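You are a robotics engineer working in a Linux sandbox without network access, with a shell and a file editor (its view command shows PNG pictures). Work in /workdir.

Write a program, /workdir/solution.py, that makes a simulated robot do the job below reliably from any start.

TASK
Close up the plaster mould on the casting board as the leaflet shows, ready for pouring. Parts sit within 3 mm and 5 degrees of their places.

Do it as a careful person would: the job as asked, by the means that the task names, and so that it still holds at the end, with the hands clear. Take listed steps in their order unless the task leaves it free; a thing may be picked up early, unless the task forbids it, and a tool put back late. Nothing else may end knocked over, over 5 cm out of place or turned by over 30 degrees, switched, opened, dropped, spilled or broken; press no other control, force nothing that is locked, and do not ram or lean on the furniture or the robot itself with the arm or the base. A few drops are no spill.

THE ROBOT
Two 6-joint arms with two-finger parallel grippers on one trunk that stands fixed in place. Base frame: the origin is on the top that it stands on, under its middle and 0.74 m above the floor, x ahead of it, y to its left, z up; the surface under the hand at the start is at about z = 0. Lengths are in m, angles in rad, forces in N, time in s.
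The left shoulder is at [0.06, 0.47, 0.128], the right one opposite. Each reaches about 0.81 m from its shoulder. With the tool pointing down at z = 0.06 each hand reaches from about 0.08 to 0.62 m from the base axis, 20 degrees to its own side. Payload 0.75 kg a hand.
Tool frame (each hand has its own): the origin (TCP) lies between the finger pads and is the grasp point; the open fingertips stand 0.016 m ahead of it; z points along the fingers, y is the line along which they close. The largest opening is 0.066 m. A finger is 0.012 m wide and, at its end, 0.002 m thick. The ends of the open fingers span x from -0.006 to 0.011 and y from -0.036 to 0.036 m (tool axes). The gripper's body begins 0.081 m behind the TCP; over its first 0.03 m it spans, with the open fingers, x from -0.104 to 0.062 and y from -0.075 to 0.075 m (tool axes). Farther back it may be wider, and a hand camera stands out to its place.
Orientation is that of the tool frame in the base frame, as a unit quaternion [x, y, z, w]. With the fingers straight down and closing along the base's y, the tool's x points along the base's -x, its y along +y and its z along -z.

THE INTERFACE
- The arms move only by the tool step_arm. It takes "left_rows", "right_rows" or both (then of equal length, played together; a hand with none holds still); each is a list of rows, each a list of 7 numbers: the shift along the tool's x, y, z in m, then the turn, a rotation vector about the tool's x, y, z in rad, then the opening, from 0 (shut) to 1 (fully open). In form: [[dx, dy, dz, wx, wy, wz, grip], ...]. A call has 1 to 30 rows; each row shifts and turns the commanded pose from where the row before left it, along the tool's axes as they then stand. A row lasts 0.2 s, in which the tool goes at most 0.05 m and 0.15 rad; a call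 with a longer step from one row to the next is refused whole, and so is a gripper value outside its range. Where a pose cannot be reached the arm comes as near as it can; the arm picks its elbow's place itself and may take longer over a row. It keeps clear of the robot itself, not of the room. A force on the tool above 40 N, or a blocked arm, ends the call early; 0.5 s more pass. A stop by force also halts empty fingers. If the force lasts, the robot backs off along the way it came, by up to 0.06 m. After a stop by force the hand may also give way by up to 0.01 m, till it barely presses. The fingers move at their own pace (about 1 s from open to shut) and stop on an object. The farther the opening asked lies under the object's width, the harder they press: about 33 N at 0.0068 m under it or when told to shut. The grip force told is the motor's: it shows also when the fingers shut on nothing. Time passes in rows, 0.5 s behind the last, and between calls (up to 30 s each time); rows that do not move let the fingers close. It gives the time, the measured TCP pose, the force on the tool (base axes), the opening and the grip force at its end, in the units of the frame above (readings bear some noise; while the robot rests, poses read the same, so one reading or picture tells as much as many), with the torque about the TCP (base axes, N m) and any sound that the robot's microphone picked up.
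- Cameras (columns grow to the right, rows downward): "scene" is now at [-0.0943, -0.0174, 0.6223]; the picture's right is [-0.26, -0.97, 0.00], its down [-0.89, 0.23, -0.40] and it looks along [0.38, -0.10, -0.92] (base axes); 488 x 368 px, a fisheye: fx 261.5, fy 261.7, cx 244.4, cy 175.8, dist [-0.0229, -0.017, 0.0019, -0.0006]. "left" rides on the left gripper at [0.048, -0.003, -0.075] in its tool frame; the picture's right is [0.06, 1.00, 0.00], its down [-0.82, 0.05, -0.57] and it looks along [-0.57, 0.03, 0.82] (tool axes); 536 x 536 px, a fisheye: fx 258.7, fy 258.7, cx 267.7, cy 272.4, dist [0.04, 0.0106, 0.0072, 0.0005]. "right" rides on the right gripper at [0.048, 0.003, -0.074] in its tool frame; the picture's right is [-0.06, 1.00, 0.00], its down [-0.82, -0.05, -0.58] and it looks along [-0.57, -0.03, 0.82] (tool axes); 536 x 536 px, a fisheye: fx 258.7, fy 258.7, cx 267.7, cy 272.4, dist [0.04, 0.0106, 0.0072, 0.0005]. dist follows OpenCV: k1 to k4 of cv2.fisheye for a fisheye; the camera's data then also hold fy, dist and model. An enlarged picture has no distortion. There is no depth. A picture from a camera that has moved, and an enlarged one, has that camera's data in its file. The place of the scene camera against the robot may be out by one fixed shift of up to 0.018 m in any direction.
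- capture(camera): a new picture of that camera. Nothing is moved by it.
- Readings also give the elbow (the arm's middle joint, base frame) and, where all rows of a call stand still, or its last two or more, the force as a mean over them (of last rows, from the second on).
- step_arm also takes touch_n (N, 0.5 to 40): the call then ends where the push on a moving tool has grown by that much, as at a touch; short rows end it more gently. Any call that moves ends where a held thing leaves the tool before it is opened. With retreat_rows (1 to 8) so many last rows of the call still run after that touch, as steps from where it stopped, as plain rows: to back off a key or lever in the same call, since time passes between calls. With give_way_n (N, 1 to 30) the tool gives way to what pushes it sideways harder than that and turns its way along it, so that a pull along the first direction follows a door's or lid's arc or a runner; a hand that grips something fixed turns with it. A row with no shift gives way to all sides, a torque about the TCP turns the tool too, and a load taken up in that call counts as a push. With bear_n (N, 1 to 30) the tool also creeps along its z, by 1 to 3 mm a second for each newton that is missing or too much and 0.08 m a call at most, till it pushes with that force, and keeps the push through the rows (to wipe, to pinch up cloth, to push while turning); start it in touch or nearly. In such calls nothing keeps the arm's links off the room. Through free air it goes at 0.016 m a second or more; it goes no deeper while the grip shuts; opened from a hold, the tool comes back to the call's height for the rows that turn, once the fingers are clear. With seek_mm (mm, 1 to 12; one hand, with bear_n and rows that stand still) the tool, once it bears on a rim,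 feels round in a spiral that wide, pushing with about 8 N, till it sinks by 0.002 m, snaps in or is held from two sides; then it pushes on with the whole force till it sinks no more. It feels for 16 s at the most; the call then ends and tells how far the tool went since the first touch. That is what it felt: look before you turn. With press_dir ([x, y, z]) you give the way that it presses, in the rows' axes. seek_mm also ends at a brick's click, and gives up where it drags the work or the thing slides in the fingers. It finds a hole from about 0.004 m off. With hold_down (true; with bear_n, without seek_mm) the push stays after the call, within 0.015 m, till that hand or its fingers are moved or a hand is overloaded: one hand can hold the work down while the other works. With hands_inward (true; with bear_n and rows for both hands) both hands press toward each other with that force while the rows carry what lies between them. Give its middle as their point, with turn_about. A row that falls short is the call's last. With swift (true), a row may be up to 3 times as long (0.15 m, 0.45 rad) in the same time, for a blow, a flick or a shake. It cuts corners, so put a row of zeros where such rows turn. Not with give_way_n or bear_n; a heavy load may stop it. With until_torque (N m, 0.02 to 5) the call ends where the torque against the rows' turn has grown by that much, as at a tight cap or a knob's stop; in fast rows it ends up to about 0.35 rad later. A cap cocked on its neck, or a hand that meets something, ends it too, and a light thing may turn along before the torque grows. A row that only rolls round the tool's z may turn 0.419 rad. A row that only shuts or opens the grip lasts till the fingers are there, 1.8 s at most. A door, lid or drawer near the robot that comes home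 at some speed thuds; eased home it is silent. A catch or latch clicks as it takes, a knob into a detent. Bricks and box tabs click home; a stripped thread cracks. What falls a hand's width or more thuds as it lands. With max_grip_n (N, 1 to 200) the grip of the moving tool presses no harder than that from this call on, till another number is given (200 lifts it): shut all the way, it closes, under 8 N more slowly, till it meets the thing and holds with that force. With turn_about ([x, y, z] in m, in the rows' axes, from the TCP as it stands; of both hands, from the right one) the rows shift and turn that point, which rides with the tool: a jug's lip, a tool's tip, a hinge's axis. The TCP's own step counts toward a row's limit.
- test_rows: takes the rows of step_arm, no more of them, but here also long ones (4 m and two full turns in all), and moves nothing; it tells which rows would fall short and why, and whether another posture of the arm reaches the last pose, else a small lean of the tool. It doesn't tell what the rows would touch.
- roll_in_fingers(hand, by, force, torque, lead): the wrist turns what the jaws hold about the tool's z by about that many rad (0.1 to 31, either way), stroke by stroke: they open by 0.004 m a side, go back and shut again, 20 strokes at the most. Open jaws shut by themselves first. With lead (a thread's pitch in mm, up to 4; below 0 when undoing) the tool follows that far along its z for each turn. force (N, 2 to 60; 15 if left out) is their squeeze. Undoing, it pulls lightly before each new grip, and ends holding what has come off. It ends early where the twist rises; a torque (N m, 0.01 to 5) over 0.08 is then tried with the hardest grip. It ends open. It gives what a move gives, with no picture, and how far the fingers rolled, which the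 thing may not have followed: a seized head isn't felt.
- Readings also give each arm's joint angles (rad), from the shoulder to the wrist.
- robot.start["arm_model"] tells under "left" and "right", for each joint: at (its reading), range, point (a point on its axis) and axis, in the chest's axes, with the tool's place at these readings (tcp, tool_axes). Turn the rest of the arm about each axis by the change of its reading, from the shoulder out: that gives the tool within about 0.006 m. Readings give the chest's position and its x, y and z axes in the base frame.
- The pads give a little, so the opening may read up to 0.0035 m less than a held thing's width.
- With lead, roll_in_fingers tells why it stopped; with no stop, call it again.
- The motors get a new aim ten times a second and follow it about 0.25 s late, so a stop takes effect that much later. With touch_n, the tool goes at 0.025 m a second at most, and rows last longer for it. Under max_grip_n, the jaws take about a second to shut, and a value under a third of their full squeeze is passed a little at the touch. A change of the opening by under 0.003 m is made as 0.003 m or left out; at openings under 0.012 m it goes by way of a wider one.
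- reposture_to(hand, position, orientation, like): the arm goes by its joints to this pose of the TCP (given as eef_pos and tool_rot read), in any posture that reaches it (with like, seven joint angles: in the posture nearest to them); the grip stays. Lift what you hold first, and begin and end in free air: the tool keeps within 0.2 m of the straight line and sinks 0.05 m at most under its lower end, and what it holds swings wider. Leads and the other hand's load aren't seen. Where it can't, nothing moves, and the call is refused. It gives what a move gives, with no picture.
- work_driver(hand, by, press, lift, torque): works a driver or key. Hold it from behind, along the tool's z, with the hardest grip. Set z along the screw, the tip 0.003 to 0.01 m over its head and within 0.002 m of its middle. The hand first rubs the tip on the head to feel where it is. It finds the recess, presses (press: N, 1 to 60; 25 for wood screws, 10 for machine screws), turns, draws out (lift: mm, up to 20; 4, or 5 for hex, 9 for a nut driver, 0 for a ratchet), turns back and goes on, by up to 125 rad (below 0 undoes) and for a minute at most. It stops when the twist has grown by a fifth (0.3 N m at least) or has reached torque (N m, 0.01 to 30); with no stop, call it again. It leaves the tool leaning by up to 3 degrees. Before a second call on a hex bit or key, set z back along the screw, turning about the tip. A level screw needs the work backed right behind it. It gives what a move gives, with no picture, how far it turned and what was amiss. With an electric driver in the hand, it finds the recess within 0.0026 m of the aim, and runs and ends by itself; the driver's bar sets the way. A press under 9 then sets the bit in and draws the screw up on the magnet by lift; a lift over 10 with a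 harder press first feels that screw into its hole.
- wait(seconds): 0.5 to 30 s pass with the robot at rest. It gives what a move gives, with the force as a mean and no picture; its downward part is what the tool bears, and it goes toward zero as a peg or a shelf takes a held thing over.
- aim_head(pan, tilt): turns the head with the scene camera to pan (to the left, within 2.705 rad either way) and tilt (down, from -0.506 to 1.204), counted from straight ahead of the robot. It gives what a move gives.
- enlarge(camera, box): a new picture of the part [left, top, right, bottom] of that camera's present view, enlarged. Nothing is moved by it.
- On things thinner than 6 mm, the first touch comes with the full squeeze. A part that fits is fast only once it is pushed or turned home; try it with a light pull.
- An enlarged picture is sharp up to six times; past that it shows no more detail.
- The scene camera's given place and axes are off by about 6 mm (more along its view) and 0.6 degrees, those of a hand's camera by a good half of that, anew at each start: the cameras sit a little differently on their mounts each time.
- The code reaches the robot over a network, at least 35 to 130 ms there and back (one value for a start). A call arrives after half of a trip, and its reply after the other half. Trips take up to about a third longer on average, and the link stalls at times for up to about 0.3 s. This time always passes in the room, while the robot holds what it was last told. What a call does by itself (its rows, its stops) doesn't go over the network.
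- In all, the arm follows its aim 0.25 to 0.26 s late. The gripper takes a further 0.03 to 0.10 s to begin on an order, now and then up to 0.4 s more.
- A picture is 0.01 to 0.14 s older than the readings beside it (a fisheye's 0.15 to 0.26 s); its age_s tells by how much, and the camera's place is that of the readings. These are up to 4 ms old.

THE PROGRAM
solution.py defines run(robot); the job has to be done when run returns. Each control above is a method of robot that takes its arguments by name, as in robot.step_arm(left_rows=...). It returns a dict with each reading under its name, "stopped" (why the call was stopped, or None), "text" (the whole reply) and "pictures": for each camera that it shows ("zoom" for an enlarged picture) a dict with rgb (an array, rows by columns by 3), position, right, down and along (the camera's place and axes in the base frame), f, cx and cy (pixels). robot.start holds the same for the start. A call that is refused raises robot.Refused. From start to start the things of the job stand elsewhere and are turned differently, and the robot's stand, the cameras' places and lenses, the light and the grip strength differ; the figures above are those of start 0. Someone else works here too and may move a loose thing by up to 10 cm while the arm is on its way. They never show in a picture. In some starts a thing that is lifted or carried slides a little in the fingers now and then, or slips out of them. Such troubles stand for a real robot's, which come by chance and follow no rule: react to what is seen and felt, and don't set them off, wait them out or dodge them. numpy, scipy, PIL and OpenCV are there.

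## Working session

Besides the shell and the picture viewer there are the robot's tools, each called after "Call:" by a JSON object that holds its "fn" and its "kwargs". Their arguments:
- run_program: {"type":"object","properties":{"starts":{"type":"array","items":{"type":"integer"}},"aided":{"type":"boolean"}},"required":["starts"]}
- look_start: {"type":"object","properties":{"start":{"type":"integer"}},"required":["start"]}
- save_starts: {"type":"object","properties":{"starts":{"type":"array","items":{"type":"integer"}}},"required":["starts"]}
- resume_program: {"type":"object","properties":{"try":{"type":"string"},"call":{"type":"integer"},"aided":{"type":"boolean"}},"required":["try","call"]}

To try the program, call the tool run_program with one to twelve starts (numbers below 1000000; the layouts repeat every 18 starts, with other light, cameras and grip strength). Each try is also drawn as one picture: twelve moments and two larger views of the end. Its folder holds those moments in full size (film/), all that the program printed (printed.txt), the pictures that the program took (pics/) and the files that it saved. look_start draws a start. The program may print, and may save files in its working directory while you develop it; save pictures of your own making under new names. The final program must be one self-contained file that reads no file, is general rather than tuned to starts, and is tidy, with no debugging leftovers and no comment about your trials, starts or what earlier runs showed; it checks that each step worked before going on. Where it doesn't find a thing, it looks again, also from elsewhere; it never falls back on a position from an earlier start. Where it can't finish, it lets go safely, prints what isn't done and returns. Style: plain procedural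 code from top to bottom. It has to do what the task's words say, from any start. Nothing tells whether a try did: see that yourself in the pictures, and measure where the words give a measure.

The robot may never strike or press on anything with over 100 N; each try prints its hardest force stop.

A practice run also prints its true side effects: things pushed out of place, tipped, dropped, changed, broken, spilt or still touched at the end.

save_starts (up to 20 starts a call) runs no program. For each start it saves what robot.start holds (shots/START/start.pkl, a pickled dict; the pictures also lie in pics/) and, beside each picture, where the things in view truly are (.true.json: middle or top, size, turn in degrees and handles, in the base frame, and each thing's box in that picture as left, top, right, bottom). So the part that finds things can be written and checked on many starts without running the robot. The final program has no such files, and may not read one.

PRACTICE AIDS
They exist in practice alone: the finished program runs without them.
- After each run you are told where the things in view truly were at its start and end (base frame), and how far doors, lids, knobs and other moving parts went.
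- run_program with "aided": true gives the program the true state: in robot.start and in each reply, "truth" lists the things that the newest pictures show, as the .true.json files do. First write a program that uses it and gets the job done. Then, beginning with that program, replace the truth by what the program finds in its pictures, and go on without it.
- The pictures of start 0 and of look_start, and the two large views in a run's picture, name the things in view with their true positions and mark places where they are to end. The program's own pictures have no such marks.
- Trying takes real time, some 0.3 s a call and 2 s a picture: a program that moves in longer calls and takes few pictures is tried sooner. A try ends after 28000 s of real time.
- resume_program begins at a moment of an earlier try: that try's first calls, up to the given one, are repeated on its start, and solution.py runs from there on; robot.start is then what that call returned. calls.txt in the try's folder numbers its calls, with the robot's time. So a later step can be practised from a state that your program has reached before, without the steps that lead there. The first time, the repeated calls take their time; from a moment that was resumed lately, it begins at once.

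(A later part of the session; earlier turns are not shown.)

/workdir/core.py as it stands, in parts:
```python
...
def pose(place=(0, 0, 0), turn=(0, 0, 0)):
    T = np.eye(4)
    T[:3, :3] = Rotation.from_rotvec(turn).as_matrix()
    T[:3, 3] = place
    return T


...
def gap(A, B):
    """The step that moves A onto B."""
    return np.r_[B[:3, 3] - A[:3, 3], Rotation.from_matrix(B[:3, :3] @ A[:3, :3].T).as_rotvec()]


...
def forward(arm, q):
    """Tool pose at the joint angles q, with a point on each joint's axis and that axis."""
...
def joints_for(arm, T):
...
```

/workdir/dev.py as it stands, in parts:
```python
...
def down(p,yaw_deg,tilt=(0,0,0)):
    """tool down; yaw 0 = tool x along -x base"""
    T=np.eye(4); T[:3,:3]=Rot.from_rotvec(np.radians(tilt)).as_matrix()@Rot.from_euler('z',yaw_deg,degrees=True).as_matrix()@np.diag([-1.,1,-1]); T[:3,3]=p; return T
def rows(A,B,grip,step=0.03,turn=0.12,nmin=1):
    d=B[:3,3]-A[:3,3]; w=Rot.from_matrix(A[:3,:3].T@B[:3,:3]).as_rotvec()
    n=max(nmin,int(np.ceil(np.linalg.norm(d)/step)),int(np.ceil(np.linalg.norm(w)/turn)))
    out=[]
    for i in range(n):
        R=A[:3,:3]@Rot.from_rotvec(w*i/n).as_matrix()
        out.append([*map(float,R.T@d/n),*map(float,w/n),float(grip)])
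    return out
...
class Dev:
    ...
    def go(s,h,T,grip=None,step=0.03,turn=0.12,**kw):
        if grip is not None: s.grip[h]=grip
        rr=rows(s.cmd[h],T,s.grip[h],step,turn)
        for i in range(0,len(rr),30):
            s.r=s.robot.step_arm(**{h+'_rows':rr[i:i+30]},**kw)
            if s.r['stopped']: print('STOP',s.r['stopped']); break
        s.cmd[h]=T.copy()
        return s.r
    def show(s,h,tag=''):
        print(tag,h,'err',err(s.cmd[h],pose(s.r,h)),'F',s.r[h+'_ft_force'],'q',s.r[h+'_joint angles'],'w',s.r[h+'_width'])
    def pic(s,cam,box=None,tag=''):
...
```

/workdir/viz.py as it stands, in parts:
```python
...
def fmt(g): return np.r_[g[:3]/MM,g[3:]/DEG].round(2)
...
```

View /workdir/start0/pics/000_scene.png

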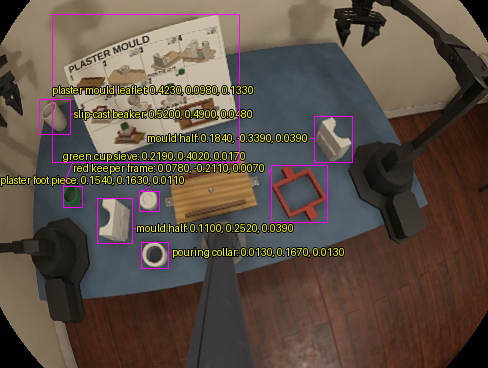

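```bash
cd /workdir && python3 - <<'E'
import json,pickle,glob
for s in range(18):
    seen={}
    for f in sorted(glob.glob(f'shots/{s}/pics/*.true.json')):
        d=json.load(open(f))
        L=d if isinstance(d,list) else d.get('things',d)
        for t in L:
            k=t['name']; seen[(k,tuple(t['centre']))]=t
    st=pickle.load(open(f'shots/{s}/start.pkl','rb'))
    print(s,' | '.join(f"{k[0].split()[-1][:5]} {t['centre'][0]:.3f},{t['centre'][1]:.3f},{t.get('yaw',0):.0f}" for k,t in sorted(seen.items(),key=lambda a:a[0][0].split()[-1])))
    print('     L',st['left_eef_pos'],st['left_tool_rot'],'R',st['right_eef_pos'],st['right_tool_rot'])
print(json.dumps(json.load(open('shots/0/pics/000_scene.true.json')))[:3000])
E
ls runs/010_start10 runs/010_start10/film
```

```text
0 beake 0.520,0.490,-90 | colla 0.013,0.167,-171 | frame 0.078,-0.211,10 | half 0.184,-0.339,102 | half 0.110,0.252,-103 | leafl 0.423,0.098,-87 | piece 0.154,0.163,132 | sieve 0.219,0.402,-70
     L [0.3315, 0.4412, 0.2976] [0.001, 1.0, 0.001, -0.008] R [0.3947, -0.4693, 0.2025] [-0.004, 1.0, 0.0, -0.01]
1 beake 0.520,0.490,-90 | colla 0.055,0.339,-64 | frame 0.045,-0.306,170 | half 0.231,-0.241,61 | half 0.180,0.331,32 | leafl 0.382,0.079,-89 | piece 0.050,0.153,-12 | sieve 0.162,0.162,33
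     L [0.312, 0.3317, 0.3396] [0.0, 1.0, 0.004, -0.007] R [0.3944, -0.4692, 0.2022] [0.001, 1.0, 0.0, -0.01]
2 beake 0.520,0.490,-90 | colla 0.143,0.208,15 | frame 0.114,-0.268,49 | half 0.296,-0.292,110 | half 0.248,0.037,12 | leafl 0.417,0.115,-95 | piece 0.248,-0.128,100 | sieve 0.247,0.193,-176
     L [0.3142, 0.1616, 0.2395] [0.003, 1.0, 0.008, -0.006] R [0.3426, -0.077, 0.211] [-0.004, 1.0, -0.01, -0.007]
3 beake 0.520,0.490,-90 | colla 0.129,0.317,58 | frame 0.043,-0.212,-169 | half 0.153,-0.340,151 | half 0.247,0.032,-1 | piece 0.317,0.235,93 | sieve 0.013,0.264,61
     L [0.2995, 0.3876, 0.2928] [0.001, 1.0, 0.004, -0.008] R [0.3963, -0.4691, 0.2858] [0.0, 1.0, -0.001, -0.01]
4 beake 0.520,0.490,-90 | colla 0.105,0.230,78 | frame 0.068,-0.295,146 | half 0.249,-0.194,7 | half 0.240,0.248,104 | leafl 0.445,-0.021,-97 | piece 0.282,0.087,-97 | sieve 0.256,0.004,96
     L [0.3336, 0.3637, 0.2817] [0.001, 1.0, 0.004, -0.009] R [0.3949, -0.4694, 0.2024] [0.002, 1.0, 0.0, -0.009]
5 beake 0.520,0.490,-90 | colla 0.071,0.307,-72 | frame 0.058,-0.264,110 | half 0.216,-0.142,-64 | half 0.278,0.366,64 | piece 0.033,0.190,-9 | sieve 0.181,0.318,-103
     L [0.3413, 0.4906, 0.2372] [0.0, 1.0, 0.0, -0.01] R [0.3948, -0.4697, 0.2024] [-0.004, 1.0, -0.001, -0.01]
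6 beake 0.520,0.490,-90 | colla 0.080,0.175,111 | frame 0.130,-0.293,-28 | half 0.266,-0.166,-6 | half 0.114,0.278,-10 | leafl 0.429,-0.058,-85 | piece 0.261,0.097,90 | sieve 0.366,0.311,-110
     L [0.2734, 0.3977, 0.2941] [0.001, 1.0, 0.003, -0.008] R [0.3948, -0.4698, 0.2023] [0.0, 1.0, -0.001, -0.01]
7 beake 0.520,0.490,-90 | colla 0.047,0.293,21 | frame 0.062,-0.256,159 | half 0.230,-0.157,13 | half 0.244,0.141,-155 | leafl 0.404,-0.115,-89 | piece 0.067,0.189,-106 | sieve 0.212,0.305,21
     L [0.2976, 0.3453, 0.3241] [0.001, 1.0, 0.003, -0.008] R [0.3947, -0.4696, 0.2025] [0.002, 1.0, -0.001, -0.01]
8 beake 0.520,0.490,-90 | colla 0.099,0.318,31 | frame 0.000,-0.136,90 | half 0.171,-0.186,125 | half 0.312,0.409,-7 | leafl 0.385,0.088,-85 | piece 0.004,0.121,142 | sieve 0.121,0.196,-76
     L [0.2693, 0.3852, 0.3053] [0.0, 1.0, 0.003, -0.007] R [0.3948, -0.4699, 0.2023] [0.001, 1.0, -0.001, -0.01]
9 beake 0.520,0.490,-90 | colla 0.197,0.265,174 | frame 0.038,-0.300,-159 | half 0.221,-0.331,-173 | half 0.240,0.137,-142 | piece 0.026,0.107,165 | sieve 0.080,0.293,-8
     L [0.2954, 0.453, 0.2828] [0.001, 1.0, 0.001, -0.009] R [0.3945, -0.4701, 0.2017] [0.001, 1.0, -0.001, -0.009]
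10 beake 0.520,0.490,-90 | colla 0.269,0.328,-128 | frame 0.041,-0.247,-109 | half 0.209,-0.274,-131 | half 0.113,0.207,-117 | leafl 0.419,-0.044,-87 | piece 0.274,0.454,-73 | sieve 0.178,0.299,161
     L [0.2722, 0.3185, 0.3402] [0.0, 1.0, 0.005, -0.007] R [0.3948, -0.4691, 0.2025] [-0.004, 1.0, -0.001, -0.01]
11 beake 0.520,0.490,-90 | colla 0.057,0.182,-25 | frame 0.034,-0.228,-126 | half 0.228,-0.234,-107 | half 0.306,0.285,73 | leafl 0.415,-0.077,-90 | piece 0.149,0.245,-82 | sieve 0.087,0.338,-167
     L [0.285, 0.3592, 0.2916] [0.0, 1.0, 0.004, -0.007] R [0.3948, -0.4699, 0.2021] [0.002, 1.0, -0.001, -0.01]
12 beake 0.520,0.440,-90 | colla 0.060,0.276,81 | frame 0.022,-0.269,-49 | half 0.163,-0.313,18 | half 0.003,0.121,138 | leafl 0.414,-0.159,-96 | piece 0.126,0.163,-97 | sieve 0.147,0.327,102
     L [0.3051, 0.4207, 0.2936] [0.001, 1.0, 0.002, -0.009] R [0.2868, 0.0041, 0.2105] [-0.005, 1.0, -0.011, -0.006]
13 beake 0.520,0.490,-90 | colla 0.018,0.151,69 | frame 0.070,-0.251,82 | half 0.243,-0.158,32 | half 0.248,0.229,151 | piece 0.247,0.051,78 | sieve 0.314,0.382,97
     L [0.327, 0.4771, 0.3182] [0.0, 1.0, 0.0, -0.01] R [0.3951, -0.4706, 0.2023] [-0.003, 1.0, -0.001, -0.01]
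14 beake 0.520,0.490,-90 | colla 0.197,0.440,109 | frame 0.073,-0.237,73 | half 0.213,-0.264,-11 | half 0.189,0.172,-110 | leafl 0.432,0.080,-104 | piece 0.086,0.169,-46 | sieve 0.127,0.290,-9
     L [0.2994, 0.4247, 0.2497] [0.0, 1.0, 0.002, -0.009] R [0.3948, -0.4693, 0.2022] [-0.004, 1.0, -0.001, -0.01]
15 beake 0.520,0.490,-90 | colla 0.040,0.135,70 | frame 0.064,-0.229,83 | half 0.211,-0.187,-28 | half 0.234,0.142,-126 | leafl 0.420,-0.060,-90 | piece 0.099,0.335,27 | sieve 0.321,0.339,-118
     L [0.2784, 0.3138, 0.3356] [0.0, 1.0, 0.005, -0.007] R [0.3947, -0.4695, 0.2018] [0.0, 1.0, 0.0, -0.01]
16 beake 0.520,0.490,-90 | colla 0.064,0.254,-4 | frame 0.015,-0.193,99 | half 0.156,-0.289,-83 | half 0.155,0.240,22 | leafl 0.435,0.020,-102 | piece 0.005,0.136,-103 | sieve 0.312,0.334,84
     L [0.3855, 0.4036, 0.2913] [0.0, 1.0, 0.002, -0.011] R [0.3951, -0.4699, 0.2024] [-0.001, 1.0, 0.001, -0.009]
17 beake 0.520,0.490,-90 | colla 0.238,0.158,-29 | frame 0.049,-0.205,161 | half 0.275,-0.266,122 | half 0.128,0.179,-84 | leafl 0.401,0.065,-90 | piece 0.004,0.128,-83 | sieve 0.100,0.312,-61
     L [0.2614, 0.3785, 0.3308] [0.0, 1.0, 0.004, -0.008] R [0.3943, -0.4704, 0.2019] [-0.002, 1.0, 0.0, -0.01]
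{"time_s": 0.0, "things": [{"name": "plaster foot piece", "centre": [0.154, 0.163, 0.011], "size": [0.048, 0.048, 0.022], "yaw": 132.0, "tilt": 0, "foot_top_z": [0.0, 0.022], "box": [139, 191, 159, 211]}, {"name": "mould half", "centre": [0.184, -0.339, 0.039], "size": [0.042, 0.088, 0.078], "yaw": 102.0, "tilt": 0, "foot_top_z": [0.0, 0.078], "box": [314, 116, 352, 162]}, {"name": "mould half", "centre": [0.11, 0.252, 0.039], "size": [0.042, 0.088, 0.078], "yaw": -103.0, "tilt": 0, "foot_top_z": [0.0, 0.078], "box": [97, 198, 132, 243]}, {"name": "red keeper frame", "centre": [0.078, -0.211, 0.007], "size": [0.152, 0.109, 0.014], "yaw": 10.0, "tilt": 0, "foot_top_z": [0.0, 0.014], "box": [271, 165, 327, 222]}, {"name": "pouring collar", "centre": [0.013, 0.167, 0.013], "size": [0.058, 0.058, 0.026], "yaw": -171.0, "tilt": 0, "foot_top_z": [0.0, 0.026], "box": [141, 242, 168, 268]}, {"name": "green cup sieve", "centre": [0.219, 0.402, 0.017], "size": [0.054, 0.054, 0.034], "yaw": -70.0, "tilt": 0, "foot_top_z": [0.0, 0.034], "box": [63, 186, 82, 207]}, {"name": "slip-cast beaker", "centre": [0.52, 0.49, 0.048], "size": [0.07, 0.07, 0.095], "yaw": -90.0, "tilt": 0, "foot_top_z": [0.0, 0.095], "box": [39, 99, 70, 134]}, {"name": "plaster mould leaflet", "centre": [0.423, 0.098, 0.133], "size": [0.42, 0.193, 0.265], "yaw": -87.0, "tilt": 0, "foot_top_z": [0.0, 0.265], "box": [52, 14, 239, 162]}]}
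runs/010_start10:
calls.txt
film
film.png
log.pkl
pics
printed.txt
solution.py

runs/010_start10/film:
00_0s.png
01_24s.png
02_49s.png
03_86s.png
04_108s.png
05_140s.png
06_177s.png
07_220s.png
08_278s.png
09_384s.png
10_477s.png
11_579s.png
```

```bash
cd /workdir && cat > solution.py <<'E'
import sys,re; sys.path.insert(0,'/workdir')
from dev import *
import core as C
from types import SimpleNamespace
def run(robot):
    D=Dev(robot); out=[]
    for h,sg in (('left',1),('right',-1)):
        arm=SimpleNamespace(side=sg,shoulder=np.array([.06,sg*.47,.128]))
        def goq(T):
            q0=C.joints_for(arm,D.cmd[h]); q1=C.joints_for(arm,T)
            Ts=[C.forward(arm,q0+(q1-q0)*t)[0] for t in np.linspace(0,1,8)]
            rr=[]
            for A,B in zip(Ts,Ts[1:]): rr+=rows(A,B,1,0.04,0.14)
            for i in range(0,len(rr),30):
                D.r=robot.step_arm(**{h+'_rows':rr[i:i+30]})
                if D.r['stopped'] or 'out of reach' in D.r['text']: print('STOP',D.r['text'])
            D.cmd[h]=Ts[-1]
        home=down([0.25,sg*0.42,0.22],-sg*15)
        goq(home); goq(down([.18,sg*.2,.18],0))
        T=down([.14,0,.13],0,(0,22,0)); goq(T); q0=C.joints_for(arm,T)
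        for j in range(6):
            st=[.002,.002,.002,.005,.005,.005][j]
            for k in list(range(1,11))+list(range(9,-11,-1))+list(range(-9,1)):
                q=q0.copy(); q[j]+=k*st; T=C.forward(arm,q)[0]; D.go(h,T)
                out.append(dict(h=h,j=j,cmd=C.joints_for(arm,T),q=C.joints_for(arm,pose(D.r,h)),a=D.r[h+'_joint angles'],t=D.r['time_s'],F=D.r[h+'_ft_force']))
        print(D.r['text'][:600], repr(D.r[h+'_eef_pos']))
        goq(down([.18,sg*.2,.18],0)); goq(home)
    pickle.dump(out,open('fr.pkl','wb'))
E
```

```text
(no output)
```

Call:
{"fn": "run_program", "kwargs": {"starts": [4,22]}}

```text
start 4: the program ran to its end; ended at 425 s after 490 calls; force stops 0; side effects: none; picture: runs/011_start4/film.png
truly, at the start (base frame, m): plaster foot piece middle [0.282, 0.087, 0.011], turned -97.0 degrees; mould half middle [0.249, -0.194, 0.039], turned 7.0 degrees; mould half middle [0.24, 0.248, 0.039], turned 104.0 degrees; red keeper frame middle [0.068, -0.295, 0.007], turned 146.0 degrees; pouring collar middle [0.105, 0.23, 0.013], turned 78.0 degrees; green cup sieve middle [0.256, 0.004, 0.017], turned 96.0 degrees; slip-cast beaker middle [0.52, 0.49, 0.048], turned -90.0 degrees; plaster mould leaflet middle [0.445, -0.021, 0.133], turned -97.0 degrees
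truly, at the end (base frame, m): plaster foot piece middle [0.282, 0.087, 0.011], turned -97.0 degrees; mould half middle [0.249, -0.194, 0.039], turned 7.0 degrees; mould half middle [0.24, 0.248, 0.039], turned 104.0 degrees; red keeper frame middle [0.068, -0.295, 0.007], turned 146.0 degrees; pouring collar middle [0.105, 0.23, 0.013], turned 78.0 degrees; green cup sieve middle [0.256, 0.004, 0.017], turned 96.0 degrees; slip-cast beaker middle [0.52, 0.49, 0.048], turned -90.0 degrees
time_s: 208.0
left_eef_pos: [0.1426, 0.0011, 0.1232]
left_tool_rot: [-0.007, 0.983, 0.01, -0.185]
left_ft_force: [-1.2, -0.1, 0.2]
left_moment: [-0.06, 0.03, 0.13]
left_width: 0.066
left_gripper_force: 0.0
left_joint angles: [1.253, 0.524, 0.0, 1.211, 0.347, 1.548, 1.234]
left_elbow: [0.1229, 0.2789, 0.3581]
right_eef_pos: [0.3949, -0.4697, 0.2026]
right_tool_rot: [0.002, 1.0, -0.001, -0.01]
right_ft_force: [0.5, 0.5, -1.2]
right_moment: [-0.05, 0.0, 0.01]
right_width: 0.066
right_gripper_force: 0.0
right_joint angles: [0.002, -0.065, 0.0, 1.731, -0.002, 1.494, 0.003]
right_elbow: [0.0999, -0. [0.1426, 0.0011, 0.1232]
time_s: 420.8
left_eef_pos: [0.249, 0.4181, 0.2199]
left_tool_rot: [0.13, 0.992, -0.002, 0.001]
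left_ft_force: [-1.0, -0.1, -0.4]
left_moment: [-0.01, -0.01, 0.02]
left_width: 0.066
left_gripper_force: 0.1
left_joint angles: [0.264, -0.545, 0.0, 2.101, 0.003, 1.583, 0.003]
left_elbow: [-0.0411, 0.4972, 0.4161]
right_eef_pos: [0.1411, -0.0024, 0.1198]
right_tool_rot: [-0.005, 0.983, -0.012, -0.186]
right_ft_force: [0.5, 0.5, -0.3]
right_moment: [-0.05, -0.06, 0.1]
right_width: 0.066
right_gripper_force: 0.0
right_joint angles: [1.257, 0.524, 0.0, 1.222, 0.346, 1.543, 1.21]
right_elbow: [0.1218, [0.1411, -0.0024, 0.1198]

start 22: the program ran to its end; ended at 419 s after 490 calls; force stops 1, the hardest at 40 N; side effects: none; picture: runs/011_start22/film.png
truly, at the start (base frame, m): plaster foot piece middle [0.282, 0.087, 0.011], turned -97.0 degrees; mould half middle [0.249, -0.194, 0.039], turned 7.0 degrees; mould half middle [0.239, 0.248, 0.039], turned 104.0 degrees; red keeper frame middle [0.068, -0.295, 0.007], turned 146.0 degrees; pouring collar middle [0.104, 0.23, 0.013], turned 78.0 degrees; green cup sieve middle [0.256, 0.004, 0.017], turned 96.0 degrees; plaster mould leaflet middle [0.445, -0.021, 0.133], turned -97.0 degrees; slip-cast beaker middle [0.52, 0.49, 0.048], turned -90.0 degrees
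truly, at the end (base frame, m): plaster foot piece middle [0.282, 0.087, 0.011], turned -97.0 degrees; mould half middle [0.249, -0.194, 0.039], turned 7.0 degrees; mould half middle [0.239, 0.248, 0.039], turned 104.0 degrees; red keeper frame middle [0.068, -0.295, 0.007], turned 146.0 degrees; pouring collar middle [0.104, 0.23, 0.013], turned 78.0 degrees; green cup sieve middle [0.256, 0.004, 0.017], turned 96.0 degrees; slip-cast beaker middle [0.52, 0.49, 0.048], turned -90.0 degrees
STOP time_s: 6.1
left_eef_pos: [0.2096, 0.0793, 0.1709]
left_tool_rot: [-0.094, 0.99, -0.004, -0.102]
left_ft_force: [3.1, -5.5, 2.2]
left_moment: [-0.07, 0.02, 0.08]
left_width: 0.0659
left_gripper_force: 0.2
left_joint angles: [1.112, 0.25, 0.0, 1.447, 0.195, 1.511, 1.281]
left_elbow: [0.118, 0.3519, 0.404]
left hand out of reach, approached as far as the arm can: row 6 (row 6: the arm would meet the other arm; short by 0.03 m and 0.052 rad)
right_eef_pos: [0.3265, -0.0187, 0.2077]
right_tool_rot: [0.037, 0.999, -0.035, -0.007]
right_ft_force: [1.1, -0.2, -1.0]
right_moment: [0.08, 0.05, 0.03]
right_width: 0.0659
right_gripper_force: 0.2
right_joint angles: [1.045, 0.878, 0.0, 0.232, -0.023, 2.1, 1.107]
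right_elbow: [0.1948, -0.237, 0.274]
left joints allow a turn about the tool's z of: [4.189, -1.745]
chest position: [-0.0, 0.0, 0.1279]
chest axes: [[1.0, 0.0, 0.0], [0.0, 1.0, 0.0], [0.0, 0.0, 1.0]]
head pan, tilt: [-0.012, 1.164]
stops so far: 1, the hardest at 40 N
stopped in row 7 (left hand): the force on the tool passed its limit at 40 N (the readings are from after the stop) (hand on the other arm); the commanded pose is now the measured one
time_s: 203.6
left_eef_pos: [0.2072, 0.082, 0.1725]
left_tool_rot: [-0.094, 0.99, -0.005, -0.102]
left_ft_force: [-1.4, 4.7, -1.5]
left_moment: [-0.06, 0.0, 0.14]
left_width: 0.0659
left_gripper_force: 0.0
left_joint angles: [1.115, 0.236, 0.0, 1.461, 0.195, 1.51, 1.285]
left_elbow: [0.116, 0.3551, 0.406]
right_eef_pos: [0.3229, -0.0166, 0.21]
right_tool_rot: [0.033, 0.999, -0.032, -0.008]
right_ft_force: [0.3, -0.7, 0.2]
right_moment: [-0.06, 0.0, 0.0]
right_width: 0.0659
right_gripper_force: 0.1
right_joint angles: [1.051, 0.885, 0.0, 0.209, -0.017, 2.11, 1.107]
right_elbow: [0.1939, -0.2359 [0.2072, 0.082, 0.1725]
time_s: 414.2
left_eef_pos: [0.2227, 0.5102, 0.2787]
left_tool_rot: [0.041, 0.995, 0.01, 0.088]
left_ft_force: [-0.5, -0.2, 0.3]
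left_moment: [-0.01, 0.04, -0.02]
left_width: 0.0659
left_gripper_force: 0.1
left_joint angles: [-0.286, -0.728, 0.0, 2.016, 0.037, 1.681, -0.361]
left_elbow: [-0.0888, 0.4259, 0.392]
right_eef_pos: [0.1732, -0.0206, 0.1299]
right_tool_rot: [0.034, 0.981, -0.014, -0.191]
right_ft_force: [0.7, 0.9, 0.8]
right_moment: [0.05, 0.05, 0.06]
right_width: 0.0659
right_gripper_force: 0.0
right_joint angles: [1.176, 0.49, 0.0, 1.246, 0.349, 1.574, 1.215]
right_elbow: [0.1352,  [0.1732, -0.0206, 0.1299]
```

```bash
cd /workdir && python3 - <<'E'
import pickle,numpy as np
np.set_printoptions(precision=1,suppress=True,linewidth=250)
O=pickle.load(open('runs/011_start4/fr.pkl','rb'))
for h in ('left','right'):
  for j in range(6):
    D=[o for o in O if o['h']==h and o['j']==j]
    c=np.array([o['cmd'] for o in D]); q=np.array([o['q'] for o in D]); c0=c[-1]
    print(h,j); 
    if h=='left':print('  c',' '.join(f'{x:4.0f}' for x in (c-c0)[:,j]*1000))
    print('  q',' '.join(f'{x:4.0f}' for x in (q-c0)[:,j]*1000))
    print('   others range',np.ptp(q,axis=0)*1000)
E
python3 -c "import matplotlib; print(matplotlib.__version__)"
```

```text
left 0
  c    2    4    6    8   10   12   14   16   18   20   18   16   14   12   10    8    6    4    2    0   -2   -4   -6   -8  -10  -12  -14  -16  -18  -20  -18  -16  -14  -12  -10   -8   -6   -4   -2    0
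  q   -2   -2   -0    1    4    5    9   11   12   13   14   14   15   14   15   15   13    9    5    5    1   -1   -1   -3   -4  -10  -10  -10  -15  -17  -17  -18  -18  -18  -18  -16  -13  -11   -8   -8
   others range [32.5  5.1  8.5  8.1 14.6  4.1]
left 1
  c    2    4    6    8   10   12   14   16   18   20   18   16   14   12   10    8    6    4    2    0   -2   -4   -6   -8  -10  -12  -14  -16  -18  -20  -18  -16  -14  -12  -10   -8   -6   -4   -2    0
  q    9   10   10   14   14   16   15   17   24   26   25   25   27   27   28   28   29   26   26   26   28   26   26   24   23   22   17   14   14   14   14   14   13   13   12   11   11   12   12   12
   others range [ 4.  19.2 10.   4.6 16.   5.6]
left 2
  c    2    4    6    8   10   12   14   16   18   20   18   16   14   12   10    8    6    4    2    0   -2   -4   -6   -8  -10  -12  -14  -16  -18  -20  -18  -16  -14  -12  -10   -8   -6   -4   -2    0
  q   -0   -1    1    3    5    5    7    6    7   11   13   13   13   13   14   12    6    7    6    2   -1   -1   -6   -7   -7  -14  -17  -19  -20  -20  -22  -21  -14  -14  -13  -13  -10   -9   -2   -1
   others range [ 2.3  3.7 35.3  3.6 15.2  4.5]
left 3
  c    5   10   15   20   25   30   35   40   45   50   45   40   35   30   25   20   15   10    5    0   -5  -10  -15  -20  -25  -30  -35  -40  -45  -50  -45  -40  -35  -30  -25  -20  -15  -10   -5    0
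  q   18   21   23   35   35   44   44   57   57   59   60   56   56   49   45   39   37   31   26   24   16   10    3   -1   -3   -7  -14  -18  -25  -29  -29  -29  -26  -14  -14   -5   -2   -1   11   13
   others range [ 1.5  3.4  6.7 89.2 10.3  5.8]
left 4
  c    5   10   15   20   25   30   35   40   45   50   45   40   35   30   25   20   15   10    5    0   -5  -10  -15  -20  -25  -30  -35  -40  -45  -50  -45  -40  -35  -30  -25  -20  -15  -10   -5    0
  q    3    8   16   14   27   25   31   34   40   54   53   51   38   36   35   33   13   12   13   -3   -4   -4  -13  -18  -20  -32  -33  -40  -41  -51  -53  -41  -41  -31  -26  -29  -19  -10   -6    1
   others range [  1.7   3.6  12.5   5.7 107.5   3.9]
left 5
  c    5   10   15   20   25   30   35   40   45   50   45   40   35   30   25   20   15   10    5    0   -5  -10  -15  -20  -25  -30  -35  -40  -45  -50  -45  -40  -35  -30  -25  -20  -15  -10   -5    0
  q   -2   -2    1    8   13   17   18   35   36   36   38   38   38   30   24   24   11   11    7    1   -6  -12  -12  -17  -20  -28  -35  -34  -40  -45  -45  -43  -42  -39  -37  -37  -25  -17  -17  -15
   others range [ 1.3  2.9  7.   4.5 11.7 83.1]
right 0
  q    8    7    7    9    9    9   13   15   16   18   18   19   19   19   18   18   16   11   11    8    8    5    1    2   -1   -3   -8   -9  -10  -10  -10  -10  -10  -11  -10  -10   -8   -8   -5   -3
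   others range [30.1  7.   6.5  8.8 11.   6.7]
right 1
  q   12   13   13   13   13   18   18   22   22   26   26   27   26   26   27   26   27   26   27   26   25   25   23   25   25   16   16   16   15   13   10   11   11   11   11   10    9   11   10   11
   others range [ 2.7 18.7  6.1  3.6 10.6  2.5]
right 2
  q    7    6   12   13   18   19   20   20   24   29   28   27   24   20   19   14   10    9    8    3    8    6    5    2   -4   -4   -4   -5   -2   -5   -5   -8   -8   -5    2    4    6    4    4    7
   others range [ 2.2  6.1 37.1  5.1 18.5  3.4]
right 3
  q  -20  -17   -6   -5   -0    3   15   16   19   23   25   23   17   15    5    3   -5   -5  -16  -18  -26  -26  -35  -35  -45  -45  -54  -54  -58  -68  -66  -65  -59  -55  -52  -46  -40  -35  -31  -26
   others range [ 1.6  3.  10.3 93.1 13.3  4.3]
right 4
  q   -2    2    7   13   17   19   28   32   40   44   48   45   33   33   22   22   17    3    6    2   -8   -8   -9  -17  -25  -28  -35  -35  -46  -45  -53  -48  -44  -39  -35  -31  -26  -13  -14   -1
   others range [  1.4   4.1   7.9   4.3 100.5   3. ]
right 5
  q    5    7   10   20   21   22   36   39   39   47   46   46   47   42   42   25   25   25   11   11    7    3  -15  -16  -18  -18  -28  -27  -27  -44  -43  -43  -36  -36  -32  -27  -12  -11  -11  -10
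   others range [ 1.7  2.5  5.6  6.6  9.5 90.7]Traceback (most recent call last):
  File "<string>", line 1, in <module>
    import matplotlib; print(matplotlib.__version__)
    ^^^^^^^^^^^^^^^^^
ModuleNotFoundError: No module named 'matplotlib'
```

```bash
cd /workdir && python3 - <<'E'
from viz import *
import pickle
np.set_printoptions(precision=1,suppress=True,linewidth=250)
O=pickle.load(open('runs/011_start4/fr.pkl','rb'))
h='left'; arm=SimpleNamespace(side=1,shoulder=np.array([.06,.47,.128]))
for j in (5,0):
    D=[o for o in O if o['h']==h and o['j']==j]
    for o in D[:30]:
        print(fmt(gap(forward(arm,o['cmd'])[0],forward(arm,o['q'])[0])),(o['q']-o['cmd'])*1000,o['a'],o['F'])
E
cat start0/pics/000_scene.json | head -30; python3 -c "
import pickle; s=pickle.load(open('/workdir/shots/0/start.pkl','rb')); print(s['arm_model']['left'])"
```

```text
[ 1.9  1.8 -7.3  1.4 -0.4  0.1] [-0.6 13.5  0.3 14.2  4.2 -7.3] [1.253, 0.522, 0.0, 1.215, 0.349, 1.55, 1.222] [-0.9, 1.0, -0.6]
[ 1.9  1.8 -7.3  1.5 -0.4  0.4] [ -0.6  13.5   0.3  14.2   4.2 -12.3] [1.253, 0.522, 0.0, 1.215, 0.349, 1.55, 1.222] [-0.8, 0.9, -2.4]
[ 2.   1.1 -7.3  1.2 -0.6  0.6] [ -1.   11.5   2.9  14.5  -2.6 -14.3] [1.253, 0.522, 0.0, 1.215, 0.349, 1.545, 1.218] [0.8, -3.1, -0.5]
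[ 2.   2.5 -7.1  1.7 -0.6  0.2] [ -1.4  13.3  -0.7  17.9   8.  -12. ] [1.253, 0.522, 0.0, 1.215, 0.347, 1.552, 1.211] [-0.7, 4.1, -1.4]
[ 2.   2.4 -7.   1.5 -0.6  0.3] [ -1.1  11.3   2.3  16.9   4.2 -11.7] [1.253, 0.522, 0.0, 1.215, 0.347, 1.552, 1.206] [-1.2, 3.8, -2.4]
[ 2.5  1.  -7.2  1.3 -0.7  0.4] [ -1.3  14.3  -2.5  17.6   2.2 -12.9] [1.253, 0.522, 0.0, 1.213, 0.347, 1.546, 1.201] [0.3, 0.8, 0.3]
[ 2.5  1.  -7.2  1.3 -0.7  0.7] [ -1.   12.8  -0.1  17.   -0.4 -17. ] [1.253, 0.522, 0.0, 1.213, 0.347, 1.546, 1.201] [0.5, -0.2, 0.5]
[ 1.8  1.  -7.   1.1 -0.6 -0. ] [-1.8 13.5 -1.3 15.3  1.9 -4.7] [1.253, 0.522, 0.0, 1.213, 0.351, 1.546, 1.183] [-0.2, -0.2, 0.1]
[ 2.1  1.3 -7.1  1.2 -0.6  0.2] [-1.  12.8  0.1 15.4  1.4 -8.8] [1.253, 0.522, 0.0, 1.213, 0.349, 1.548, 1.182] [-0.7, 1.6, -0.7]
[ 2.1  1.3 -7.   1.3 -0.6  0.5] [ -1.   12.8  -0.1  15.4   1.7 -13.9] [1.253, 0.522, 0.0, 1.213, 0.349, 1.548, 1.182] [-1.6, 1.6, -1.2]
[ 2.1  1.3 -7.   1.2 -0.6  0.1] [-1.1 13.  -0.5 15.6  2.2 -7. ] [1.253, 0.522, 0.0, 1.213, 0.349, 1.548, 1.182] [-1.6, 1.5, 0.0]
[ 2.2  0.7 -7.   0.9 -0.7 -0.1] [-1.6 11.8  0.9 16.3 -2.7 -1.7] [1.253, 0.522, 0.0, 1.213, 0.349, 1.545, 1.182] [0.3, -1.0, 0.3]
[ 2.3  0.5 -7.1  0.8 -0.7 -0.4] [-1.5 12.7 -0.3 16.3 -2.4  3.3] [1.253, 0.522, 0.0, 1.213, 0.349, 1.543, 1.182] [1.6, -2.6, 1.4]
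[ 2.6  0.7 -7.2  0.9 -0.8 -0.2] [-1.5 12.3  0.4 18.2 -2.8 -0. ] [1.253, 0.522, 0.0, 1.213, 0.346, 1.543, 1.189] [0.3, -2.2, -0.7]
[ 2.2  1.5 -6.9  1.1 -0.7 -0.3] [-1.8 13.  -1.3 18.2  3.5 -0.6] [1.253, 0.522, 0.0, 1.213, 0.347, 1.548, 1.192] [-0.8, 4.2, -1.5]
[ 2.2  1.5 -6.8  1.  -0.7 -0.6] [-1.8 12.9 -1.5 18.2  3.8  4.3] [1.253, 0.522, 0.0, 1.213, 0.347, 1.55, 1.192] [-2.5, 4.1, -1.2]
[ 2.4  1.5 -6.8  1.2 -0.7 -0.1] [-1.3 12.7 -1.2 17.9  3.3 -4.3] [1.253, 0.522, 0.0, 1.213, 0.347, 1.55, 1.208] [-0.2, 3.7, -1.4]
[ 2.4  1.4 -6.8  1.1 -0.7 -0.3] [-1.3 13.1 -1.8 17.9  3.5  0.6] [1.253, 0.522, 0.0, 1.213, 0.347, 1.55, 1.21] [0.1, 4.0, -0.8]
[ 2.6  0.7 -6.8  0.8 -0.8 -0.3] [-1.5 12.  -0.5 18.  -1.8  2.3] [1.253, 0.522, 0.0, 1.213, 0.347, 1.545, 1.213] [0.8, -2.0, 0.3]
[ 1.9  1.3 -6.7  1.  -0.6 -0.3] [-1.4 12.   0.2 15.3  1.6  1.1] [1.253, 0.522, 0.0, 1.213, 0.349, 1.548, 1.218] [-0.5, 1.2, -1.3]
[ 1.9  1.2 -6.6  1.1 -0.6 -0.3] [-1.5 12.9 -1.7 15.5  3.3 -0.6] [1.253, 0.522, 0.0, 1.213, 0.349, 1.548, 1.223] [-0.4, 2.3, -1.7]
[ 2.2  1.2 -6.7  1.1 -0.7 -0.2] [-1.7 13.5 -2.7 17.6  3.8 -2.3] [1.253, 0.522, 0.0, 1.213, 0.347, 1.548, 1.23] [-1.4, 4.3, -1.2]
[ 2.3  1.3 -6.7  1.  -0.7 -0.5] [-1.5 13.2 -2.3 17.6  3.8  3. ] [1.253, 0.522, 0.0, 1.211, 0.347, 1.548, 1.232] [-1.6, 4.7, -0.7]
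[ 2.6  0.4 -6.8  0.8 -0.8 -0.4] [-1.5 12.7 -1.7 17.7 -1.7  2.8] [1.253, 0.524, 0.0, 1.211, 0.347, 1.545, 1.236] [0.6, -0.7, -0.6]
[ 2.   1.3 -6.6  1.  -0.5 -0.6] [-1.3 13.8 -3.  15.5  5.2  5. ] [1.253, 0.524, 0.0, 1.211, 0.349, 1.55, 1.241] [0.3, 3.3, -2.3]
[ 2.5  0.2 -6.6  0.8 -0.8 -0.3] [-1.8 13.3 -3.4 17.6 -0.7  2. ] [1.253, 0.524, 0.0, 1.211, 0.349, 1.545, 1.246] [0.7, -0.5, -0.1]
[ 2.1  0.7 -6.5  1.  -0.7 -0.3] [-1.9 13.5 -3.5 16.6  2.5  0.3] [1.253, 0.524, 0.0, 1.211, 0.349, 1.548, 1.253] [-1.2, 2.4, -0.8]
[ 2.   0.7 -6.5  0.8 -0.5 -0.6] [-1.3 14.  -3.8 14.5  3.3  6.1] [1.253, 0.524, 0.0, 1.211, 0.349, 1.548, 1.253] [-0.8, 2.3, -0.5]
[ 2.4  0.7 -6.7  0.8 -0.8 -0.5] [-1.9 12.7 -2.  18.1  0.2  4.6] [1.253, 0.524, 0.0, 1.211, 0.347, 1.546, 1.258] [0.3, -1.4, 0.5]
[ 1.9  1.1 -6.5  1.  -0.5 -0.6] [-1.4 14.  -3.7 15.1  5.2  5.4] [1.253, 0.524, 0.0, 1.211, 0.349, 1.55, 1.262] [-1.2, 3.1, -1.0]
[ 1.4  1.9 -5.   1.  -0.9 -0.3] [-4.2  6.7  1.8 20.6  2.4 -3. ] [1.255, 0.515, 0.0, 1.216, 0.344, 1.548, 1.222] [-2.2, 9.0, -1.3]
[ 0.5  1.8 -5.   1.  -0.9 -0.4] [-6.   6.8  1.6 20.6  2.6 -2.8] [1.255, 0.517, 0.0, 1.216, 0.344, 1.548, 1.222] [-1.2, 6.5, -0.5]
[-0.   0.9 -4.7  0.8 -0.8 -0.3] [-6.3  6.8  1.1 17.4 -0.1 -4.6] [1.253, 0.517, 0.0, 1.216, 0.347, 1.546, 1.222] [-2.5, 3.4, -0.1]
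[-0.5  0.7 -4.7  0.8 -0.8 -0.4] [-7.4  7.4  0.1 17.5  0.6 -3.8] [1.251, 0.517, 0.0, 1.216, 0.347, 1.546, 1.222] [-2.2, 1.3, -0.2]
[ 0.3  1.3 -4.6  0.9 -0.8 -0.3] [-5.6  6.3  1.6 17.8  0.9 -4.1] [1.248, 0.517, 0.0, 1.216, 0.347, 1.546, 1.222] [-1.0, 4.2, -0.7]
[-0.3  1.2 -4.6  0.9 -0.8 -0.4] [-6.9  6.3  1.6 17.8  1.1 -3.5] [1.246, 0.517, 0.0, 1.216, 0.347, 1.546, 1.222] [-1.5, 3.9, -0.2]
[-0.1  2.1 -4.4  1.1 -0.6 -0.3] [-4.9  7.1  0.7 15.8  6.9 -4.4] [1.243, 0.517, 0.0, 1.215, 0.349, 1.552, 1.222] [-1.9, 8.0, -1.4]
[ 0.1  2.2 -4.6  1.2 -0.6 -0.3] [-4.7  7.5  0.5 16.   7.  -4.2] [1.241, 0.517, 0.0, 1.215, 0.349, 1.552, 1.222] [-2.8, 6.3, -0.9]
[-0.1  0.8 -4.8  0.7 -0.7 -0.2] [-5.7  6.4  2.6 15.1 -1.9 -3.5] [1.241, 0.517, 0.0, 1.215, 0.349, 1.545, 1.222] [-0.1, 0.7, 1.2]
[-0.6  0.8 -4.8  0.9 -0.7 -0.4] [-6.9  7.7  0.4 15.9  1.  -3.4] [1.239, 0.517, 0.0, 1.215, 0.349, 1.546, 1.222] [-2.4, 5.4, -0.1]
[ 1.1  1.  -4.9  0.9 -0.7 -0.1] [-3.5  8.4 -0.4 15.9  1.3 -4.1] [1.237, 0.518, 0.0, 1.215, 0.349, 1.546, 1.222] [-1.1, 0.6, 1.4]
[ 2.   1.2 -4.9  0.9 -0.7 -0. ] [-1.5  8.4 -0.4 15.9  1.3 -4.1] [1.237, 0.518, 0.0, 1.215, 0.349, 1.546, 1.222] [-2.1, 5.0, -1.2]
[ 2.9  1.2 -4.9  0.8 -0.7  0.1] [ 0.7  7.3  1.4 15.3 -1.2 -3.3] [1.237, 0.518, 0.0, 1.215, 0.349, 1.545, 1.222] [-1.6, 3.0, -0.1]
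[ 3.9  1.4 -5.   0.9 -0.7  0.2] [ 2.4  8.8 -0.7 15.9  1.2 -4.2] [1.239, 0.518, 0.0, 1.215, 0.349, 1.546, 1.222] [-0.7, 3.9, -0.4]
[ 4.5  1.8 -4.9  0.9 -0.6  0.3] [ 4.7  8.2  0.5 14.1  1.4 -3.7] [1.239, 0.518, 0.0, 1.215, 0.349, 1.546, 1.222] [-0.7, 0.5, 1.1]
[ 5.4  1.8 -5.   0.9 -0.6  0.4] [ 6.6  8.6  0.1 14.1  1.4 -3.7] [1.239, 0.518, 0.0, 1.215, 0.349, 1.546, 1.222] [0.4, 1.0, 1.3]
[ 5.8  1.6 -5.   0.8 -0.6  0.4] [ 7.1  9.5 -1.5 14.   1.8 -3.3] [1.239, 0.518, 0.0, 1.215, 0.351, 1.546, 1.222] [-0.9, 1.7, 0.1]
[ 4.6  1.6 -5.   0.8 -0.6  0.3] [ 4.9  8.2  0.7 13.7  0.2 -3. ] [1.243, 0.518, 0.0, 1.215, 0.351, 1.546, 1.222] [1.1, 0.9, 0.2]
[ 4.2  1.9 -5.   1.  -0.7  0.2] [ 3.1  8.6 -0.4 16.7  3.3 -3.7] [1.248, 0.518, 0.0, 1.215, 0.347, 1.55, 1.223] [-2.9, 6.0, -1.3]
[ 5.1  2.  -5.   1.  -0.7  0.3] [ 5.   9.  -1.  16.7  3.5 -3.9] [1.248, 0.518, 0.0, 1.213, 0.347, 1.55, 1.223] [-0.9, 2.1, -0.7]
[ 4.2  2.2 -5.3  1.1 -0.7  0.1] [ 3.2  9.   0.  17.1  3.8 -3.5] [1.251, 0.518, 0.0, 1.213, 0.347, 1.55, 1.223] [-1.1, 4.9, -0.7]
[ 4.7  1.6 -5.3  1.  -0.8  0.4] [ 3.4  8.7 -0.  17.9  0.6 -6.9] [1.253, 0.518, 0.0, 1.213, 0.347, 1.546, 1.225] [0.8, 0.5, 0.8]
[ 4.9  1.  -5.2  0.7 -0.6  0.4] [ 5.4  9.1 -0.2 13.  -1.7 -4. ] [1.253, 0.518, 0.0, 1.213, 0.351, 1.545, 1.223] [1.6, -2.1, 1.3]
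[ 5.2  0.5 -5.4  0.6 -0.7  0.5] [ 5.2  8.9  0.3 14.  -4.9 -3.6] [1.255, 0.518, 0.0, 1.215, 0.351, 1.541, 1.223] [1.1, -0.5, 0.8]
[ 4.9  1.1 -6.7  0.7 -0.6  0.6] [ 5.6  8.8  5.4 12.5 -7.6 -3.7] [1.257, 0.518, 0.0, 1.218, 0.351, 1.538, 1.223] [1.8, -2.7, 1.2]
[ 3.9  1.1 -7.1  0.8 -0.8  0.3] [ 1.7  9.7  4.3 17.2 -6.  -4.3] [1.262, 0.518, 0.0, 1.218, 0.347, 1.539, 1.223] [0.2, -0.5, 0.0]
[ 4.2  2.5 -6.9  1.1 -0.6  0.4] [ 4.2  8.4  6.8 14.9 -1.9 -4.1] [1.264, 0.518, 0.0, 1.218, 0.349, 1.546, 1.223] [0.0, 4.6, -0.2]
[ 5.   2.6 -6.9  1.1 -0.6  0.5] [ 6.   8.3  7.  14.8 -2.1 -4.3] [1.264, 0.518, 0.0, 1.218, 0.349, 1.546, 1.223] [-1.3, 5.3, -0.5]
[ 4.2  1.8 -7.   1.  -0.7  0.4] [ 3.1 10.   4.1 16.3 -2.5 -5.4] [1.267, 0.52, 0.0, 1.218, 0.347, 1.543, 1.223] [0.6, 2.2, -0.6]
[ 3.9  1.5 -7.   0.9 -0.7  0.4] [ 2.7  8.9  5.9 15.4 -5.5 -5. ] [1.271, 0.52, 0.0, 1.218, 0.347, 1.541, 1.223] [-0.1, 0.5, 0.4]
{"position": [-0.0943, -0.0174, 0.6223], "right": [-0.2558, -0.9667, 0.0], "down": [-0.8878, 0.2349, -0.3957], "along": [0.3826, -0.1012, -0.9184], "f": 261.5, "cx": 244.4, "cy": 175.8, "fy": 261.7, "dist": [-0.0229, -0.017, 0.0019, -0.0006], "model": "fisheye", "age_s": 0.227}{'at': [0.10489, -0.25063, 0.0, 1.60675, 0.00052, 1.80258, 0.10297], 'range': [[-3.05433, 3.05433], [-1.81514, 1.22173], [0.0, 0.0], [0.03491, 3.10669], [-3.05433, 3.05433], [-1.8326, 2.19911], [-3.05433, 3.05433]], 'point': [[0.06, 0.47, -0.048], [0.06, 0.47, 0.0], [0.06, 0.47, 0.0], [0.0434, 0.4718, 0.3054], [0.2377, 0.4513, 0.348], [0.3349, 0.4411, 0.3693], [0.3331, 0.4412, 0.2646]], 'axis': [[0.0, 0.0, -1.0], [0.1047, 0.9945, 0.0], [0.0, 0.0, 0.0], [0.1047, 0.9945, 0.0], [-0.9717, 0.1023, -0.2131], [0.1048, 0.9945, -0.0005], [0.0171, -0.0013, 0.9999]], 'slides': [False, False, False, False, False, False, False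], 'tcp': [0.3315, 0.4413, 0.1696], 'tool_axes': [[-0.9999, 0.0012, 0.0163], [0.0012, 1.0, 0.0013], [-0.0163, 0.0013, -0.9999]]}
```

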